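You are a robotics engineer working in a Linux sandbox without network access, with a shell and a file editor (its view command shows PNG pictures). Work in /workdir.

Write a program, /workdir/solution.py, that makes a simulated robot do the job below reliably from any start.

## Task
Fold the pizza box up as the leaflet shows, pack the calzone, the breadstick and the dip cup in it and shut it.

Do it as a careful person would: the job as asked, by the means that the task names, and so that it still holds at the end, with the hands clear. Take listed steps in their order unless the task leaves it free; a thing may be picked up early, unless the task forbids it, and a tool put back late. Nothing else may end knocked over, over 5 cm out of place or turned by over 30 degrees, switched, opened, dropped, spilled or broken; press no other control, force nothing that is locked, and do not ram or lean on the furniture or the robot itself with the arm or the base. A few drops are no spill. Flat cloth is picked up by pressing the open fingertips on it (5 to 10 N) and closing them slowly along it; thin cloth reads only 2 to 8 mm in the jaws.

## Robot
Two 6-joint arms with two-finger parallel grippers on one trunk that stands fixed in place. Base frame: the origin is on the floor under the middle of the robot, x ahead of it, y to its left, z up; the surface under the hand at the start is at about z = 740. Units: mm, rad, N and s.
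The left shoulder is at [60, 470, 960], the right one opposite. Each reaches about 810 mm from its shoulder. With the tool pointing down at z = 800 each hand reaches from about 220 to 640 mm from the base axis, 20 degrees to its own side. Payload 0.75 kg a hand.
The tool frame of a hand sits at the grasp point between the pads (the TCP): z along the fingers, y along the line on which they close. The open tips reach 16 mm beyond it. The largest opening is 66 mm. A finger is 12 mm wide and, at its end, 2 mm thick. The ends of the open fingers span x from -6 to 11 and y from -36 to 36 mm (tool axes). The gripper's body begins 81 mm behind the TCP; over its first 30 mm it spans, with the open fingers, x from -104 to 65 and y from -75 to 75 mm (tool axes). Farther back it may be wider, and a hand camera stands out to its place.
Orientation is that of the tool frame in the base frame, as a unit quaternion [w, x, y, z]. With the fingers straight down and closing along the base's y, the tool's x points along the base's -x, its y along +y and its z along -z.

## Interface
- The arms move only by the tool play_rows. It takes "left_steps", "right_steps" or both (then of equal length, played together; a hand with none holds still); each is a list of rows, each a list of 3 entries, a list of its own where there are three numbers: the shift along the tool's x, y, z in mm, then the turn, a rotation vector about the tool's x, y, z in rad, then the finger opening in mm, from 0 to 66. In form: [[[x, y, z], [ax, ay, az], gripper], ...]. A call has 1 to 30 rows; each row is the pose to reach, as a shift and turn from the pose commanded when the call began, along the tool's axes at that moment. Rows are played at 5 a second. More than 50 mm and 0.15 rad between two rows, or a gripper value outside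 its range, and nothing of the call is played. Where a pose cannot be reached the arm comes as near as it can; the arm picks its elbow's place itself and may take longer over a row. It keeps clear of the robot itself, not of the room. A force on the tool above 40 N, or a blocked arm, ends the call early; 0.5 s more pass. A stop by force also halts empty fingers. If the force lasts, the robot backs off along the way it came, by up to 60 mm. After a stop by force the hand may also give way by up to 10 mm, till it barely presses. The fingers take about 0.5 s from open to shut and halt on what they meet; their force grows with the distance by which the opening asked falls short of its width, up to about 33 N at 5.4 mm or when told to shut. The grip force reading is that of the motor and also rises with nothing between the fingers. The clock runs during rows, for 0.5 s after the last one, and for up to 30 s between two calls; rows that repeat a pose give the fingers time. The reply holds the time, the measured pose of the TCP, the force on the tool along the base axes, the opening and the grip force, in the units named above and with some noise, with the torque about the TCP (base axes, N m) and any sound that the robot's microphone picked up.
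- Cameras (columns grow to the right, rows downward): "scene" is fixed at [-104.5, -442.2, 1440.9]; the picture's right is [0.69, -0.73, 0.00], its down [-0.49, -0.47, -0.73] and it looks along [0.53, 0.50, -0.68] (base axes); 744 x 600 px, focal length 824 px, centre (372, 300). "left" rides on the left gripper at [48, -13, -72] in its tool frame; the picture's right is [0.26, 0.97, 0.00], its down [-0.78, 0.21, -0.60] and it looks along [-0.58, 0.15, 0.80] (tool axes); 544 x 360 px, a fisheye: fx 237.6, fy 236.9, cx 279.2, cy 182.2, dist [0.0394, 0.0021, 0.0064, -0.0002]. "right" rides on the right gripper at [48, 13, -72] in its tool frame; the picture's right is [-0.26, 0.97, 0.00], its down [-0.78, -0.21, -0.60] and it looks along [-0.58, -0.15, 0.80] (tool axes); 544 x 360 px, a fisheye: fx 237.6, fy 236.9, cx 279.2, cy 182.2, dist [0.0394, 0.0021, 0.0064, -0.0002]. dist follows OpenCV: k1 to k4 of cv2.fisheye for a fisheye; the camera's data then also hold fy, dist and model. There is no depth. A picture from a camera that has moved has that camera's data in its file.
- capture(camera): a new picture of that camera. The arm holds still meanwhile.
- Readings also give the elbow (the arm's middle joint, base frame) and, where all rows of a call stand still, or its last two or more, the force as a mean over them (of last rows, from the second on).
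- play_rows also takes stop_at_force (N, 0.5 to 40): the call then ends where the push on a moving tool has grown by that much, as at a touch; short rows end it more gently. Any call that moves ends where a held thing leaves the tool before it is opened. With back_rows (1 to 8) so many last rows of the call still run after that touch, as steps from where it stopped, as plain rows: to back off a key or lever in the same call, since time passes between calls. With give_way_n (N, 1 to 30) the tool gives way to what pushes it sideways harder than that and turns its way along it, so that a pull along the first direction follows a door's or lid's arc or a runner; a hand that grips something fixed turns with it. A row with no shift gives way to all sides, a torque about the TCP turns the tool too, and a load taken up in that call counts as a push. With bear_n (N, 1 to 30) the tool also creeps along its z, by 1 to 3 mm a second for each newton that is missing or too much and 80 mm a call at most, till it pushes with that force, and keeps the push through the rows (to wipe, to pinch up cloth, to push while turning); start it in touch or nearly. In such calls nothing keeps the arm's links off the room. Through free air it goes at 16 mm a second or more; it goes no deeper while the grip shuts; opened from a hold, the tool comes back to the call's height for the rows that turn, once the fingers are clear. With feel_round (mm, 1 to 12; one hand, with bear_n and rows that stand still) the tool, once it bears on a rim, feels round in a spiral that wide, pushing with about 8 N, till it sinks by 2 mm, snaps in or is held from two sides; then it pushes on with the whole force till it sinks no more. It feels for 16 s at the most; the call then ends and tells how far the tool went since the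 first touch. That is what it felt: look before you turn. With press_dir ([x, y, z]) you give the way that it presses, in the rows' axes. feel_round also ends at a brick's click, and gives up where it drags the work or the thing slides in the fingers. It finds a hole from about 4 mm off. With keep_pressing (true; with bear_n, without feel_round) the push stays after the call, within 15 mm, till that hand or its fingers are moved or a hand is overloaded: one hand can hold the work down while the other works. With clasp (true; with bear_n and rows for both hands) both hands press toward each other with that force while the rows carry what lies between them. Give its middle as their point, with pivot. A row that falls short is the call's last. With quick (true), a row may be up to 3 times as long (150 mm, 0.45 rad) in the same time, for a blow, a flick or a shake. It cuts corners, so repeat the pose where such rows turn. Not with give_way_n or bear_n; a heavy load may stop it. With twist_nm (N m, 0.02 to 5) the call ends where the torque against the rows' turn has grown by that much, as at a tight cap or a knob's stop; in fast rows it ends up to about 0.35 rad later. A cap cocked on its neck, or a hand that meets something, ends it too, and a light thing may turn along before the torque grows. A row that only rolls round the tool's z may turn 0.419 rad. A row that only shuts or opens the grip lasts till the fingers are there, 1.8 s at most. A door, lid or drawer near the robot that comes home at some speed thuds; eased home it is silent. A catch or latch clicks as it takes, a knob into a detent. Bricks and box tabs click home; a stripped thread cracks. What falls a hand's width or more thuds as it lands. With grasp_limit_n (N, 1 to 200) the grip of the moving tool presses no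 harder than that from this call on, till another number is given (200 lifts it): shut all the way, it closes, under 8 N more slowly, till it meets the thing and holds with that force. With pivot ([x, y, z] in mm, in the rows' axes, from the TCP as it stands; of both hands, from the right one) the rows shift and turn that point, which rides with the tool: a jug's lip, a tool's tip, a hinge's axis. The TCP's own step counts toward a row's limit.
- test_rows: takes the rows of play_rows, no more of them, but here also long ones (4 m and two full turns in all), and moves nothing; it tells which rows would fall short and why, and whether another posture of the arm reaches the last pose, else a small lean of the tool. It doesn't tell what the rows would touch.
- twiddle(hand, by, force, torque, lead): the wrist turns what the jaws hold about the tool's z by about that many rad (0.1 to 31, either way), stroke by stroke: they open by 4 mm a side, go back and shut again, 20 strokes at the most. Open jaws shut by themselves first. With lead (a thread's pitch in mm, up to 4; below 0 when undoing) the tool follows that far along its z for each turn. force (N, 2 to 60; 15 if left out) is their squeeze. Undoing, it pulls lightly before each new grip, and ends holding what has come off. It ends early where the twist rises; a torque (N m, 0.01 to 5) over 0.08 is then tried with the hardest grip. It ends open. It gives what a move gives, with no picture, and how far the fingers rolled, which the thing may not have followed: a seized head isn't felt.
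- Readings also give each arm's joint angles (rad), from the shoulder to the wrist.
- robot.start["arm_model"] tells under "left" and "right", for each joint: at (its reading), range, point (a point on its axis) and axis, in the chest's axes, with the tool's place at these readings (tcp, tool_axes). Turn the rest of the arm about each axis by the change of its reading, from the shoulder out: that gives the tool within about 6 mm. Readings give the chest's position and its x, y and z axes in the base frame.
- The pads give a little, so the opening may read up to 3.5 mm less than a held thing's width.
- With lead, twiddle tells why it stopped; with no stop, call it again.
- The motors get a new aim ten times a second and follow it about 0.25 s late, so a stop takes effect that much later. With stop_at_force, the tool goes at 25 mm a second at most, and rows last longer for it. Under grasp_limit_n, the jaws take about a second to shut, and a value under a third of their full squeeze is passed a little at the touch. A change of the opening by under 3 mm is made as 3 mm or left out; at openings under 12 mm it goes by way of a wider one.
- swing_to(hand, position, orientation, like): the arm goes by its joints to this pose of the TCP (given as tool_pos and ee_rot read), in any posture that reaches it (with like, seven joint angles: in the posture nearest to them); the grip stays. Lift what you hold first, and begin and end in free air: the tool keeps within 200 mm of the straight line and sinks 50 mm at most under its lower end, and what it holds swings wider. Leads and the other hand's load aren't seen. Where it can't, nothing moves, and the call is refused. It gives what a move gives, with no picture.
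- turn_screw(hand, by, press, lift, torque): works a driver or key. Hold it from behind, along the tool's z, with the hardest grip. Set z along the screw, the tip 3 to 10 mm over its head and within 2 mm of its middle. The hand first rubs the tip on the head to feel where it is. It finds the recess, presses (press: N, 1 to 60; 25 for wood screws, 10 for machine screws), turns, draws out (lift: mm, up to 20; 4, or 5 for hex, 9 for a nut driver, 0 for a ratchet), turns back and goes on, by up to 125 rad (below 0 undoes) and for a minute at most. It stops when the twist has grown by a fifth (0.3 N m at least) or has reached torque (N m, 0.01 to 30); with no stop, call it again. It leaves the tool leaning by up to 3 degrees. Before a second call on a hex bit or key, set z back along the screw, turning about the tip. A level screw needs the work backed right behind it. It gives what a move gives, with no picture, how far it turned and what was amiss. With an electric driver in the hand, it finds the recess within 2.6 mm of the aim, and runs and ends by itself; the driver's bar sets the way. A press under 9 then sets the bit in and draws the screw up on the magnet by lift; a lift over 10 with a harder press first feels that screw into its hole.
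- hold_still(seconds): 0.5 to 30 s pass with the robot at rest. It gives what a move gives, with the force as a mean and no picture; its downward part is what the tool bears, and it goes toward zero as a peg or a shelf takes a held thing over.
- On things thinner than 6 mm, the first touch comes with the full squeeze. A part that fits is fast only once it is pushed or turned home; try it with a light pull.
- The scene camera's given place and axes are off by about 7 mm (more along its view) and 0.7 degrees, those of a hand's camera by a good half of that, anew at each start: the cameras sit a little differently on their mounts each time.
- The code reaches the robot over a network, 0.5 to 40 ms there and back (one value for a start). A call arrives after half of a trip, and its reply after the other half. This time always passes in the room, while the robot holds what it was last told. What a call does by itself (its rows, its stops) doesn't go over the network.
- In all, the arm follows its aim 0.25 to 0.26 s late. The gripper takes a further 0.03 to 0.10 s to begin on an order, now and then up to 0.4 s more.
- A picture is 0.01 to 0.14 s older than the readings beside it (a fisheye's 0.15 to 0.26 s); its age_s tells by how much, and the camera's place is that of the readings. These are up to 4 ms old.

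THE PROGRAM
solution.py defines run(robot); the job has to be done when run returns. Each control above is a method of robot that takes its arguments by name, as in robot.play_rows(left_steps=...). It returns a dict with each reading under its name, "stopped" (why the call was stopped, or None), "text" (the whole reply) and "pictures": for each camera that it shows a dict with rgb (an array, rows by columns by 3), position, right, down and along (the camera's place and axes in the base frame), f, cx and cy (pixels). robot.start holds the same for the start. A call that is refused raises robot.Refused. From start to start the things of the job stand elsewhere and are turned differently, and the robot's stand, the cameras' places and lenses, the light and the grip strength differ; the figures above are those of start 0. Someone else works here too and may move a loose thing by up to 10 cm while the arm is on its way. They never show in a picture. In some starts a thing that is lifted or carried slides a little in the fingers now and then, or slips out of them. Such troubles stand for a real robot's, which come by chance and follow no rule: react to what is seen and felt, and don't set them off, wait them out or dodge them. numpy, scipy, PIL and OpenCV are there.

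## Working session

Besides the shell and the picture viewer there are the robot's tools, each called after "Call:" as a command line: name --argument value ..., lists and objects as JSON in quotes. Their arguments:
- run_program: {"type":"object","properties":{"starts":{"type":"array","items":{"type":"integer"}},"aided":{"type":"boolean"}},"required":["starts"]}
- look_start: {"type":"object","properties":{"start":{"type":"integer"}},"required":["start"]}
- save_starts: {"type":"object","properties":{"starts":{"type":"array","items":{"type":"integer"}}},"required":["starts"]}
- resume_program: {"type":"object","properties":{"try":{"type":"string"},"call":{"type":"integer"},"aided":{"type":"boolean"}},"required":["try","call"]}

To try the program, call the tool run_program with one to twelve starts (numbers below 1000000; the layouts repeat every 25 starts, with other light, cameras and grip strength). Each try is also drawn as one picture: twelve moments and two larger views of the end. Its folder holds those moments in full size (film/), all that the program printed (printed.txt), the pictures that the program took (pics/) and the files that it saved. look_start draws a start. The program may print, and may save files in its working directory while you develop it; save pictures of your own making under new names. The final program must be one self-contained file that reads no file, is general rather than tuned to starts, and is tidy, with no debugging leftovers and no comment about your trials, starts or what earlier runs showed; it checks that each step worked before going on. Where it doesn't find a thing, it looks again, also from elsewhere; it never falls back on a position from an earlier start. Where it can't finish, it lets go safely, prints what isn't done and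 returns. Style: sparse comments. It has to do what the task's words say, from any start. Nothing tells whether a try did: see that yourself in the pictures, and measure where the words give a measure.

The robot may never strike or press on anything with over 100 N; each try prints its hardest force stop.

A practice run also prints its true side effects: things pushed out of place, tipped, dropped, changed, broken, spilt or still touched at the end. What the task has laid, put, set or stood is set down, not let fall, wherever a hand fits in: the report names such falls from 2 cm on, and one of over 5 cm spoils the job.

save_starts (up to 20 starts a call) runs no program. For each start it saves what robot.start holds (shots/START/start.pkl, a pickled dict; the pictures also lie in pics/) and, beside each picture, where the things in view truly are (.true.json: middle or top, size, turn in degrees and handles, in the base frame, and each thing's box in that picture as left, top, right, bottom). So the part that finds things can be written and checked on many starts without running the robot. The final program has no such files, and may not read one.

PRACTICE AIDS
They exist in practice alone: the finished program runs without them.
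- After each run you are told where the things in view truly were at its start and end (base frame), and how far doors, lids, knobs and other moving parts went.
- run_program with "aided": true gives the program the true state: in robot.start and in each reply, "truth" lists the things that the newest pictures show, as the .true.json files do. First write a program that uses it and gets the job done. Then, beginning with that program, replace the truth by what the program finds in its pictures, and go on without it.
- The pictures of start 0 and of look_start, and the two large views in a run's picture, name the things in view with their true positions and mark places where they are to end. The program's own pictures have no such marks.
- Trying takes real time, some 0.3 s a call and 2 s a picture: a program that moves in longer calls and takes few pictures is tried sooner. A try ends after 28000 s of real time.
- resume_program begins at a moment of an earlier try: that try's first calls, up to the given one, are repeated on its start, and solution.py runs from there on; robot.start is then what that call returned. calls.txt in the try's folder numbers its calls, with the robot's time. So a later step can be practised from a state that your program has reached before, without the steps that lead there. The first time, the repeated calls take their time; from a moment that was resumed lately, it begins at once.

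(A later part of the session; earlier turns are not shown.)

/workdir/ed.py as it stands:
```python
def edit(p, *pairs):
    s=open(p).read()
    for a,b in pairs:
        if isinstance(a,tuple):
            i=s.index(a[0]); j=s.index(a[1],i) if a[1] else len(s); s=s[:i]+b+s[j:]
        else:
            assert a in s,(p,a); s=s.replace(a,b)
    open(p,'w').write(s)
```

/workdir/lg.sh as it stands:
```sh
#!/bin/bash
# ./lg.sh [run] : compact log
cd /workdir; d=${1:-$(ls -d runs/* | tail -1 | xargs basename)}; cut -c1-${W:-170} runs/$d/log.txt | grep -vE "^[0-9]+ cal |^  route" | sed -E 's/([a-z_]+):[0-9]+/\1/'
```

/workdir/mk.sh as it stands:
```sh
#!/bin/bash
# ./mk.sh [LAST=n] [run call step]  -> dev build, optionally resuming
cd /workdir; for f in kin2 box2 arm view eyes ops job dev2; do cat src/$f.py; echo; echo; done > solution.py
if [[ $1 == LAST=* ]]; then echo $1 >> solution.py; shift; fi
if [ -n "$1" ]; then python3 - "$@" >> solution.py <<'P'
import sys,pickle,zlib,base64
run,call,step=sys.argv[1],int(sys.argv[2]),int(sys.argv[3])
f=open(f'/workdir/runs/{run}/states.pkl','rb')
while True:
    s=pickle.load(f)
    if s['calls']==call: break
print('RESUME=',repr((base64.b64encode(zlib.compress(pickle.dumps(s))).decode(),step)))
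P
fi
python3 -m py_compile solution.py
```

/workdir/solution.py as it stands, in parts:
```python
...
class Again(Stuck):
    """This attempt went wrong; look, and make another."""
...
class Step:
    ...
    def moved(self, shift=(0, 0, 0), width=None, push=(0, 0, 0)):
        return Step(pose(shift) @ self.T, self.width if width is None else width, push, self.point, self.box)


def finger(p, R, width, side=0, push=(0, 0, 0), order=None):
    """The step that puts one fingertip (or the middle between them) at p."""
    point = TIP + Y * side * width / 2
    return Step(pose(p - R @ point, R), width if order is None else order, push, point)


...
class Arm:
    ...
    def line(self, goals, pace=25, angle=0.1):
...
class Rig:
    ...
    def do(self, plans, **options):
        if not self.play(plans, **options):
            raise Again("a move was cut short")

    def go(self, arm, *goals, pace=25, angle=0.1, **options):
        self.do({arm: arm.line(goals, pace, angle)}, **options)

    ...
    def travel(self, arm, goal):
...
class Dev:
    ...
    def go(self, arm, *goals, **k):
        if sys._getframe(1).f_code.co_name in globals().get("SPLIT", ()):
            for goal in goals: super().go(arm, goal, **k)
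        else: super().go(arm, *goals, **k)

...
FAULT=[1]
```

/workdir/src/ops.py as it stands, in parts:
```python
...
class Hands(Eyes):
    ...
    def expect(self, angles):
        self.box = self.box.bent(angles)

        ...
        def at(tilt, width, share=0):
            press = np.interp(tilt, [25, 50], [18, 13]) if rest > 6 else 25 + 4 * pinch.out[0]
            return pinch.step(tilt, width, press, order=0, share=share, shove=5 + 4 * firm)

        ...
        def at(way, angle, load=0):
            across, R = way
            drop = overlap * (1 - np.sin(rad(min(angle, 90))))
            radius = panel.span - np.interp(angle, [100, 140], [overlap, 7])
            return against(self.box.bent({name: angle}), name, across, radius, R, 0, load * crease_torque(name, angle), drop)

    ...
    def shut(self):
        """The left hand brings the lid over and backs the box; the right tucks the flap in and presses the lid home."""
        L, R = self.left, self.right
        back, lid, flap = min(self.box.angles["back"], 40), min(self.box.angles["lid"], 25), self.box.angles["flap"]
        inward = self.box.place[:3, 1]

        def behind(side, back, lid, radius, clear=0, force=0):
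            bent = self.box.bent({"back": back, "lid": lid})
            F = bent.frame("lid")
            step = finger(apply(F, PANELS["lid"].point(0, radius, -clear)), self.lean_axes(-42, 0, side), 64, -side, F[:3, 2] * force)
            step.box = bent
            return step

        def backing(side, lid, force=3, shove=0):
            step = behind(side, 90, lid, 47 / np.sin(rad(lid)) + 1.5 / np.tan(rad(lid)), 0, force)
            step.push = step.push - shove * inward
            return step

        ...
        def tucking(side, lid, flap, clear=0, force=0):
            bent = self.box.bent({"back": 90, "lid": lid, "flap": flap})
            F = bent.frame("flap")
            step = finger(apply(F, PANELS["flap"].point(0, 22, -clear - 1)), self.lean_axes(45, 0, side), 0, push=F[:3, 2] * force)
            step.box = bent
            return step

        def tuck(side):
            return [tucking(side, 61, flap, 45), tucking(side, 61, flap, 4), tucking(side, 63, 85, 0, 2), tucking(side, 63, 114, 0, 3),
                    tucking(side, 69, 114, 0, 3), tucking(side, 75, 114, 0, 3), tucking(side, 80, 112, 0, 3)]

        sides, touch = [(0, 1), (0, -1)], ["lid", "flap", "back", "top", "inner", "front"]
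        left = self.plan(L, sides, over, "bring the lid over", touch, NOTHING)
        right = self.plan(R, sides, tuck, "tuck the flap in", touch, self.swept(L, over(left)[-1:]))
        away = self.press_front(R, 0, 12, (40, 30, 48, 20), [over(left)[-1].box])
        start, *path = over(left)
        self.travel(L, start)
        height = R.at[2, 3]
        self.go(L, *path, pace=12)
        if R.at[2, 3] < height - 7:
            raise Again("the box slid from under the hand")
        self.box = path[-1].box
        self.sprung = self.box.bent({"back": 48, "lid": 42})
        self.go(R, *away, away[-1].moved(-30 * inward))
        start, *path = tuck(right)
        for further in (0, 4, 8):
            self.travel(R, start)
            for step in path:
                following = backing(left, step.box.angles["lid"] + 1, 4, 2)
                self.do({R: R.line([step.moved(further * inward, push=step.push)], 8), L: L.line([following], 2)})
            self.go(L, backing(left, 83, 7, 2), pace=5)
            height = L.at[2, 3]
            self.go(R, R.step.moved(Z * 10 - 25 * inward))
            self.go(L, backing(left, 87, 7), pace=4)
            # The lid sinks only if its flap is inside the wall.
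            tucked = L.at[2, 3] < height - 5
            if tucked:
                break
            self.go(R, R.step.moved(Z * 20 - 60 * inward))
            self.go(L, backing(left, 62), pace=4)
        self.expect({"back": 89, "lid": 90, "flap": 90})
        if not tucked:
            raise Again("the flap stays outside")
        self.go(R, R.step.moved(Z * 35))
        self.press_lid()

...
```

Call:
resume_program --try "runs/104_start321" --call 595 --aided true

```text
start 321: the program ran to its end; ended at 1651 s after 147 calls; force stops 0; side effects: none; picture: runs/107_start321/film.png
truly, at the start (base frame, mm): pizza box middle [435.0, 245.0, 741.0], turned -33.0 degrees; calzone middle [571.0, -77.0, 761.0], turned 101.0 degrees; pizza box inside top [436.0, 246.0, 743.0], turned -33.0 degrees; breadstick middle [486.0, -83.0, 760.0], turned 88.0 degrees; dip cup middle [407.0, -88.0, 762.0], turned 104.0 degrees; serving board middle [486.0, -83.0, 745.0], turned 94.0 degrees; pizza box inner wall middle [340.0, 99.0, 741.0], turned to 0.0 degrees (shut 90.0, open 0.0); pizza box wall top middle [355.0, 122.0, 741.0], turned to -0.0 degrees (shut 90.0, open 0.0); pizza box left front ear middle [277.0, 208.0, 741.0], turned to -0.0 degrees (shut 90.0, open 0.0); pizza box right front ear middle [465.0, 85.0, 741.0], turned to -0.0 degrees (shut 90.0, open 0.0); pizza box front wall middle [371.0, 147.0, 741.0], turned to -0.0 degrees (shut 90.0, open 0.0); pizza box left side middle [342.0, 306.0, 741.0], turned to 0.0 degrees (shut 90.0, open 0.0); pizza box right side middle [529.0, 183.0, 741.0], turned to 0.0 degrees (shut 90.0, open 0.0); pizza box left back ear middle [406.0, 404.0, 741.0], turned to 0.0 degrees (shut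 90.0, open 0.0); pizza box back wall middle [500.0, 343.0, 741.0], turned to -0.0 degrees (shut 90.0, open 0.0); pizza box right back ear middle [593.0, 281.0, 741.0], turned to 0.0 degrees (shut 90.0, open 0.0)
truly, at the end (base frame, mm): pizza box middle [409.0, 78.0, 741.0], turned 6.0 degrees; calzone middle [385.0, 50.0, 754.0], turned 99.0 degrees; pizza box inside top [408.0, 80.0, 743.0], turned 6.0 degrees; breadstick middle [456.0, 88.0, 753.0], turned 98.0 degrees; pizza box lid flap middle [401.0, 147.0, 964.0], turned to 31.8 degrees (shut 90.0, open 0.0); pizza box left lid wing middle [317.0, 153.0, 863.0], turned to 88.4 degrees (shut 90.0, open 0.0); pizza box lid middle [397.0, 182.0, 865.0], turned to 53.7 degrees (shut 90.0, open 0.0); pizza box right lid wing middle [481.0, 171.0, 863.0], turned to 88.4 degrees (shut 90.0, open 0.0); pizza box left side middle [322.0, 69.0, 767.0], turned to 89.4 degrees (shut 90.0, open 0.0); pizza box back wall middle [396.0, 186.0, 761.0], turned to 49.7 degrees (shut 90.0, open 0.0); pizza box wall top middle [419.0, -10.0, 792.0], turned to 91.0 degrees (shut 90.0, open 0.0); pizza box right side middle [495.0, 88.0, 767.0], turned to 89.4 degrees (shut 90.0, open 0.0); pizza box inner wall middle [418.0, -6.0, 767.0], turned to 88.2 degrees (shut 90.0, open 0.0); pizza box front wall middle [419.0, -13.0, 767.0], turned to 89.4 degrees (shut 90.0, open 0.0); serving board middle [486.0, -83.0, 745.0], turned 94.0 degrees
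truly, parts that move: pizza box inner wall turns from 90 (shut) to 0 (open) degrees: 0 at the start, 0 to 88.2 on the way, 88.2 at the end; pizza box wall top turns from 90 (shut) to 0 (open) degrees: -0 at the start, -0 to 91.1 on the way, 91 at the end; pizza box left front ear turns from 90 (shut) to 0 (open) degrees: -0 at the start, -0 to -0 on the way, -0 at the end; pizza box right front ear turns from 90 (shut) to 0 (open) degrees: -0 at the start, -0 to 89.6 on the way, 89.6 at the end; pizza box front wall turns from 90 (shut) to 0 (open) degrees: -0 at the start, -0 to 89.5 on the way, 89.4 at the end; pizza box left side turns from 90 (shut) to 0 (open) degrees: 0 at the start, 0 to 89.4 on the way, 89.4 at the end; pizza box right side turns from 90 (shut) to 0 (open) degrees: 0 at the start, 0 to 89.4 on the way, 89.4 at the end; pizza box left back ear turns from 90 (shut) to 0 (open) degrees: 0 at the start, 0 to 90 on the way, 86.6 at the end
!! 638 shut the lid a move was cut short
!! 691 shut the lid a move was cut short
!! 736 shut the lid a move was cut short
STUCK in shutting the lid 
742 calls 404 s @=409,78,6 fr=89 to=91 in=88 ba=50 li=54 fl=32 ns=89 nfe=90 nbe=87 nw=88 fs=89 ffe=90 fbe=87 fw=88 cal=[385,50,754,99,0] bre=[456,88,753,98,0] dip=[377,131,756,66,0] ser=[486,-83,745,94,0]
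```

```bash
cd /workdir && W=150 ./lg.sh | sed -E 's/ (cal|bre|dip)=\[[^]]*\]?//g' | grep -v plan | head -70
```

```text
###### 8 shutting the lid call 595
599 inspect l 218/257 s4 d=[-2,1] -0 ba=23/24 li=21/21
599 inspect l 218/257 s4 d=[-2,1] -0 ba=23/24 li=21/21
601 inspect l 235/269 s4 d=[-1,1] -0 ba=22/24 li=22/21
== shut the lid call 601 t 16
603 glance r 33/33 s6 d=[-5,1] -0 
  604 press_front R e[0,-1,1] F[-5,-7,3] w29.6/0 
  605 press_front R e[0,-1,-2] F[-2,-3,13] w29.6/0 
  609 shut L e[0,2,-3] F[-5,6,5] w65.6/0 @=381,90,0 fr=90 ba=90 li=64 nbe=90 fbe=90
  610 shut R e[2,0,0] F[6,7,-5] w29.6/0 @=381,89,0 fr=89
  612 shut R e[0,0,2] F[2,1,2] w0.0/24 L e[-1,-3,-3] F[-4,4,3] w65.8/0 @=380,86,0
  613 shut R e[-4,3,0] F[-5,-6,3] w0.0/24 L e[-1,-3,-1] F[-4,4,5] w65.8/0 li=65
  614 shut R e[-6,6,2] F[-5,-8,3] w0.0/24 L e[-1,-3,-1] F[-5,4,4] w65.8/0 fl=70
  615 shut R e[-4,7,4] F[0,1,3] w0.0/24 L e[-1,-4,0] F[-2,2,6] w65.9/1 @=380,85,0 li=70 fl=72
  616 shut R e[-4,7,5] F[1,0,3] w0.0/24 L e[-1,-4,-1] F[-3,2,6] w66.0/1 li=76
  617 shut R e[-4,7,5] F[1,0,4] w0.0/24 L e[-1,-4,0] F[-1,2,5] w65.9/0 li=80 fl=70
  618 shut L e[-1,-4,-1] F[1,0,5] w66.0/1 @=380,84,0 li=83 fl=60
  619 shut R e[1,-1,3] F[6,8,-6] w0.0/24 fl=59
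  620 shut L e[-1,-4,0] F[-1,-1,10] w66.0/1 fr=90 li=86 fl=47
  621 shut R e[2,-2,0] F[6,5,-5] w0.0/24 fl=46
  622 shut L e[-3,1,-7] F[2,-1,-6] w65.8/0 fr=89 ba=87 li=71 fl=56 nbe=89 fbe=89
  624 shut R e[2,-2,-1] F[-6,-7,3] w0.0/24 L e[-5,-2,-5] F[6,-2,-5] w65.8/0 li=70
  625 shut R e[-1,0,-1] F[-4,-8,4] w0.0/24 L e[-5,-2,-4] F[-1,3,5] w65.8/0 ba=85 li=73 fl=65
  626 shut R e[6,-6,1] F[-8,-15,5] w0.0/24 L e[-2,2,-5] F[-1,6,4] w66.0/1 @=385,88,1 li=74 fl=74 dip=
  627 shut R e[8,-4,3] F[2,-4,5] w0.0/24 L e[-1,3,-4] F[-4,6,7] w66.0/1 @=386,89,2 tilt2 ba=86 li=80 fl=77 fw=89
  628 shut R e[10,-3,12] F[0,-9,13] w0.0/24 L e[0,3,-1] F[-5,11,12] w66.0/0 @=388,91,2 li=81 fl=75 di
  629 shut R e[12,1,26] F[-10,-20,24] w0.0/24 L e[2,5,3] F[-13,18,22] w66.0/1 @=390,92,2
  630 shut L e[2,5,4] F[-13,17,27] w66.1/1 fl=74 nw=88
  631 shut R e[0,-1,0] F[7,8,-6] w0.0/24 @=390,91,2 fr=90 ba=90 li=84 fl=52 nbe=90 fbe=90 fw=88
  632 shut L e[2,2,0] F[-4,5,15] w64.8/6 li=86 fl=42
  633 shut R e[2,-1,1] F[0,0,-6] w0.0/24
  STOP press_lid stopped in row 7 (left hand): the held thing left the tool; the commanded pose is now the measured one [-1.  0.  2.] [-1. -1.  1
  638 press_lid L e[2,2,-1] F[4,-1,2] w64.9/2 @=391,87,2 ba=88 li=90 fl=14
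  638 press_lid R e[0,0,2] F[-1,2,-3] w0.0/24 
!! Again a move was cut short
  639 back_off R e[0,2,5] F[3,5,-2] w13.9/0 ba=90 li=88 fl=12
  640 back_off R e[1,0,1] F[7,6,-4] w14.0/0 fl=17
  641 back_off L e[0,0,0] F[-3,1,6] w64.8/1 fr=89
  642 back_off L e[-2,-2,0] F[6,-2,-5] w64.3/0 ba=52 li=56 fl=26 nbe=87 fbe=87
647 inspect l 151/209 s4 d=[-3,16] 0 ba=75/52 li=33/56 fl=90/26
647 inspect l 137/194 s6 d=[-3,16] 0 ba=75/52 li=33/56 fl=90/26
649 inspect l 214/251 s4 d=[-4,17] 1 ba=78/52 li=29/56 fl=57/26
653 inspect l 188/292 s4 d=[-2,-5] -0 ba=55/52 li=48/56 fl=48/26
653 inspect l 186/286 s3 d=[-1,-3] 1 ba=64/52 li=37/56 fl=58/26
655 inspect l 187/282 s2 d=[-2,-3] 0 ba=61/52 li=42/56 fl=67/26
655 inspect l 190/278 s4 d=[-1,-16] 1 ba=43/52 li=59/56 fl=54/26
657 inspect l 243/287 s4 d=[-3,5] 0 ba=55/52 li=53/56 fl=64/26
== shut the lid call 657 t 182
659 glance r 33/34 s7 d=[-4,1] 0 fl=64/26
  660 press_front R e[2,-1,1] F[-5,-7,3] w30.0/0 
  661 press_front R e[1,-1,-2] F[3,3,12] w30.1/1 
  664 shut L e[-2,3,-2] F[-6,5,4] w64.6/0 fr=90 ba=88 li=67 nbe=89 fbe=89
  665 shut R e[0,1,1] F[8,8,-4] w30.0/0 @=391,85,2 fr=89 ba=87 li=68
  667 shut R e[-1,-2,0] F[-6,-7,2] w0.0/24 L e[-3,-3,-2] F[-4,4,4] w64.4/0 @=390,80,2 ba=86
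  668 shut R e[-2,1,0] F[-4,-7,4] w0.0/24 L e[-3,-4,-2] F[-4,3,3] w64.4/0 @=391,79,2 ba=85 li=74 fl=32
  669 shut R e[3,-2,2] F[-5,-12,4] w0.0/24 L e[0,-1,-2] F[-2,6,4] w64.8/1 @=394,82,3 ba=86 li=75 dip=
  670 shut R e[-6,8,4] F[1,1,3] w0.0/24 L e[-3,-4,-1] F[-2,3,4] w64.4/0 @=394,80,3 li=78
  671 shut R e[-6,8,5] F[1,1,3] w0.0/24 L e[-4,-4,-1] F[-2,2,3] w64.3/0 ba=87 li=83
  672 shut R e[-6,8,4] F[-2,-1,3] w0.0/24 L e[-5,-3,-3] F[-2,1,3] w64.3/0 li=89
  673 shut L e[-5,-3,-3] F[0,1,5] w64.6/1 ba=88
  674 shut R e[0,1,-1] F[7,8,-6] w0.0/24 li=90 fl=27
  675 shut L e[-5,-3,-1] F[-3,1,10] w65.2/3 fl=24
  676 shut R e[3,0,-1] F[7,7,-5] w0.0/24 fl=23
  677 shut L e[-5,0,-6] F[5,-2,-6] w64.3/0 ba=85 li=73 fl=26
  679 shut R e[0,-1,1] F[-6,-7,2] w0.0/24 L e[-7,-3,-5] F[7,-3,-5] w64.4/0 li=72
  680 shut R e[-2,0,-1] F[-6,-7,3] w0.0/24 L e[-7,-3,-4] F[-1,2,3] w64.3/0 @=393,80,3 li=74
  681 shut R e[4,-4,2] F[-6,-12,4] w0.0/24 L e[-4,0,-5] F[-1,4,4] w64.7/1 @=398,84,4 ba=86 li=75 dip=
  682 shut R e[-7,8,3] F[2,2,3] w0.0/23 L e[-6,-1,-5] F[-6,4,6] w64.6/1 li=80
  683 shut R e[-8,7,3] F[-2,-2,3] w0.0/24 L e[-6,-2,-4] F[-5,2,5] w64.4/0 @=398,83,4 ba=87 li=84
  684 shut R e[-5,9,6] F[1,2,3] w0.0/24 L e[-5,-2,-3] F[-2,2,4] w64.4/0 @=399,83,4 ba=88 li=87 nbe=90 fbe=90
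```

```bash
cd /workdir
python3 - <<'P'
from ed import edit
edit('src/ops.py',
(('        for further in (0, 4, 8):', '        self.go(R, R.step.moved(Z * 35))'), '''        self.travel(R, start)
        for step in path:
            self.do({R: R.line([step], 8), L: L.line([backing(left, step.box.angles["lid"] + 1, 4, 2)], 2)})
        self.go(L, backing(left, 83, 7, 2), pace=5)
        height = L.at[2, 3]
        self.go(R, R.step.moved(Z * 10 - 25 * inward))
        self.go(L, backing(left, 87, 7), pace=4)
        self.expect({"back": 89, "lid": 90, "flap": 90})
        if L.at[2, 3] > height - 5:
            raise Again("the lid does not sink, so its flap is outside")
'''),
(('        def tuck(side):', '        sides, touch'), '''        def tuck(side):
            # A lid that has been down before gives more under the finger.
            low = 61 + 6 * (self.sprung.angles["lid"] > 40)
            keys = [(low, flap, 45), (low, flap, 4), (low + 2, 85, 0, 2), (low + 2, 114, 0, 3), (70, 114, 0, 3), (75, 114, 0, 3), (80, 112, 0, 3)]
            return [tucking(side, *key) for key in keys]

'''),
('''        inward = self.box.place[:3, 1]

        def behind''', '''        inward, slack = self.box.place[:3, 1], self.box.angles["lid"] > 40

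        def behind'''),
('''low = 61 + 6 * (self.sprung.angles["lid"] > 40)''', 'low = 61 + 6 * slack'),
('(70, 114, 0, 3), (75', '(69, 114, 0, 3), (75'))
P
./mk.sh 104_start321 595 8; echo 'MAXCALL=690' >> solution.py; echo 'FAULT=[1]' >> solution.py
python3 - <<'P'
from ed import edit
edit('solution.py', ('''        self.travel(R, start)
        for step in path:
            self.do({R: R.line([step], 8)''','''        self.travel(R, start)
        fault = FAULT and FAULT.pop()
        for step in path:
            self.do({R: R.line([step.moved(-22 * bool(fault) * inward, push=step.push)], 8)'''))
P
```

```text
(no output)
```

Call:
resume_program --try "runs/104_start321" --call 595 --aided true

```text
start 321: the program ran to its end; ended at 1529 s after 74 calls; force stops 0; side effects: none; picture: runs/108_start321/film.png
truly, at the start (base frame, mm): pizza box middle [435.0, 245.0, 741.0], turned -33.0 degrees; calzone middle [571.0, -77.0, 761.0], turned 101.0 degrees; pizza box inside top [436.0, 246.0, 743.0], turned -33.0 degrees; breadstick middle [486.0, -83.0, 760.0], turned 88.0 degrees; dip cup middle [407.0, -88.0, 762.0], turned 104.0 degrees; serving board middle [486.0, -83.0, 745.0], turned 94.0 degrees; pizza box inner wall middle [340.0, 99.0, 741.0], turned to 0.0 degrees (shut 90.0, open 0.0); pizza box wall top middle [355.0, 122.0, 741.0], turned to -0.0 degrees (shut 90.0, open 0.0); pizza box left front ear middle [277.0, 208.0, 741.0], turned to -0.0 degrees (shut 90.0, open 0.0); pizza box right front ear middle [465.0, 85.0, 741.0], turned to -0.0 degrees (shut 90.0, open 0.0); pizza box front wall middle [371.0, 147.0, 741.0], turned to -0.0 degrees (shut 90.0, open 0.0); pizza box left side middle [342.0, 306.0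, 741.0], turned to 0.0 degrees (shut 90.0, open 0.0); pizza box right side middle [529.0, 183.0, 741.0], turned to 0.0 degrees (shut 90.0, open 0.0); pizza box left back ear middle [406.0, 404.0, 741.0], turned to 0.0 degrees (shut 90.0, open 0.0); pizza box back wall middle [500.0, 343.0, 741.0], turned to -0.0 degrees (shut 90.0, open 0.0); pizza box right back ear middle [593.0, 281.0, 741.0], turned to 0.0 degrees (shut 90.0, open 0.0)
truly, at the end (base frame, mm): pizza box back wall middle [382.0, 173.0, 767.0], turned to 87.6 degrees (shut 90.0, open 0.0); pizza box lid middle [381.0, 87.0, 790.0], turned to 93.9 degrees (shut 90.0, open 0.0); pizza box left lid wing middle [299.0, 85.0, 770.0], turned to 88.7 degrees (shut 90.0, open 0.0); pizza box left side middle [294.0, 81.0, 767.0], turned to 89.5 degrees (shut 90.0, open 0.0); pizza box right side middle [468.0, 80.0, 767.0], turned to 89.5 degrees (shut 90.0, open 0.0); serving board middle [486.0, -83.0, 745.0], turned 94.0 degrees
truly, parts that move: pizza box inner wall turns from 90 (shut) to 0 (open) degrees: 0 at the start, 0 to 88.1 on the way, 88.1 at the end; pizza box wall top turns from 90 (shut) to 0 (open) degrees: -0 at the start, -0 to 91.1 on the way, 91.1 at the end; pizza box left front ear turns from 90 (shut) to 0 (open) degrees: -0 at the start, -0 to -0 on the way, -0 at the end; pizza box right front ear turns from 90 (shut) to 0 (open) degrees: -0 at the start, -0 to 89.6 on the way, 89.6 at the end; pizza box front wall turns from 90 (shut) to 0 (open) degrees: -0 at the start, -0 to 89.5 on the way, 89.4 at the end; pizza box left side turns from 90 (shut) to 0 (open) degrees: 0 at the start, 0 to 89.5 on the way, 89.5 at the end; pizza box right side turns from 90 (shut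) to 0 (open) degrees: 0 at the start, 0 to 89.5 on the way, 89.5 at the end; pizza box left back ear turns from 90 (shut) to 0 (open) degrees: 0 at the start, 0 to 90 on the way, 89.4 at the end
!! 618 shut the lid the lid does not sink, so its flap is outside
ALL DONE
669 calls 235 s @=381,80,0 fr=89 to=91 in=88 ba=88 li=94 fl=86 ns=90 nfe=90 nbe=89 nw=89 fs=90 ffe=90 fbe=89 fw=89 cal=[354,54,754,92,0] bre=[427,81,753,90,0] dip=[356,132,756,58,0] ser=[486,-83,745,94,0]
```

```bash
cd /workdir && W=150 ./lg.sh | sed -E 's/ (cal|bre|dip)=\[[^]]*\]?//g' | grep -v plan | sed -n 16,70p
```

```text
  617 shut R e[1,1,0] F[6,6,-6] w0.0/24 fl=56
  618 shut L e[-4,-4,0] F[-4,1,10] w66.0/1 fr=90 li=85 fl=47
!! Again the lid does not sink, so its flap is outside
  619 back_off R e[0,1,1] F[-2,-2,2] w14.0/0 @=380,84,0
  620 back_off R e[1,-1,-1] F[4,4,-4] w14.0/0
  621 back_off L e[1,-1,2] F[-4,2,0] w65.8/1 @=380,83,0 fr=89
  622 back_off L e[1,-1,1] F[6,-3,-5] w65.8/0 ba=52 li=51 fl=56 nbe=87 fbe=87
627 inspect l 144/205 s6 d=[-3,17] -1 ba=73/52 li=30/51 fl=90/56
627 inspect l 140/207 s6 d=[-3,22] -1 ba=79/52 li=24/51 fl=90/56
629 inspect l 199/238 s6 d=[-3,20] -0 ba=77/52 li=26/51 fl=76/56
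633 inspect l 195/273 s4 d=[-2,3] -1 ba=56/52 li=46/51 fl=67/56
633 inspect l 197/273 s4 d=[-2,2] -1 ba=56/52 li=46/51 fl=66/56
635 inspect l 200/253 s3 d=[-2,2] -1 ba=51/52 li=52/51 fl=57/56
635 inspect l 202/254 s3 d=[-2,1] -1 ba=50/52 li=53/51 fl=56/56
637 inspect l 258/276 s3 d=[-2,4] -1 ba=54/52 li=49/51 fl=57/56
== shut the lid call 637 t 130
639 glance r 33/34 s6 d=[-4,2] -0 
  640 press_front R e[0,-2,-1] F[-6,-7,3] w30.0/0 
  641 press_front R e[1,-1,-2] F[1,1,13] w29.9/0 fr=90
  644 shut L e[-3,2,-3] F[-5,4,4] w65.8/0 fr=89 ba=88 li=67 fl=57 nbe=90 fbe=90
  645 shut R e[1,-1,1] F[8,8,-4] w30.0/0 @=380,82,0
  647 shut R e[1,-2,0] F[-6,-6,2] w0.0/24 L e[-3,-2,-2] F[-4,4,4] w65.9/0 @=380,80,-1 ba=90 li=70 dip
  648 shut R e[-1,-1,0] F[-5,-7,4] w0.0/24 L e[-2,-2,-1] F[-1,3,5] w65.8/0 @=381,79,0 ba=88 li=74 fl=67
  649 shut R e[5,-4,2] F[-7,-11,3] w0.0/24 L e[-1,-1,-2] F[-4,5,5] w66.0/1 @=382,79,0 ba=86 li=77 fl=97 nbe=89 fbe=89
  650 shut R e[6,-4,2] F[-7,-12,3] w0.0/24 L e[-1,-1,-2] F[-3,5,5] w65.9/1 fl=98
  651 shut R e[5,-2,3] F[1,-2,4] w0.0/24 L e[-1,-1,1] F[-4,5,7] w66.0/1 li=80 fl=106
  652 shut R e[4,-1,4] F[2,-2,3] w0.0/24 L e[-1,-1,0] F[-4,5,9] w66.0/2 @=382,80,0 ba=87 li=83 fl=107 fw=89
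  653 shut L e[-1,-1,1] F[-3,4,12] w66.0/1 li=84
  654 shut R e[3,0,0] F[6,7,-6] w0.0/24 @=381,80,0 li=89 fl=90
  655 shut L e[-4,-1,-4] F[-2,0,7] w66.0/1 ba=88 li=93 fl=87
  656 shut R e[2,-1,-2] F[-1,-1,-6] w0.0/24 fl=86
  658 press_lid R e[0,-2,-5] F[-3,-2,2] w0.0/24 li=94 ns=90 fs=90
  659 press_lid L e[1,-2,-1] F[0,-1,-6] w65.8/0 
  660 press_lid R e[0,0,1] F[7,6,-4] w0.0/24 
665 inspect l 341/409 s0 d=[-3,3] -1 li=90/94
665 inspect l 268/331 s0 d=[-4,3] -1 li=92/94
667 inspect l 400/464 s0 d=[-4,4] -1 li=91/94
!! withdraw None
```

```bash
cd /workdir
mkdir -p bak/src_108 && cp src/{kin2,box2,arm,view,eyes,ops,job,main,dev2}.py bak/src_108/ && ./mk.sh && echo 'MAXCALL=1100' >> solution.py
```

```text
(no output)
```

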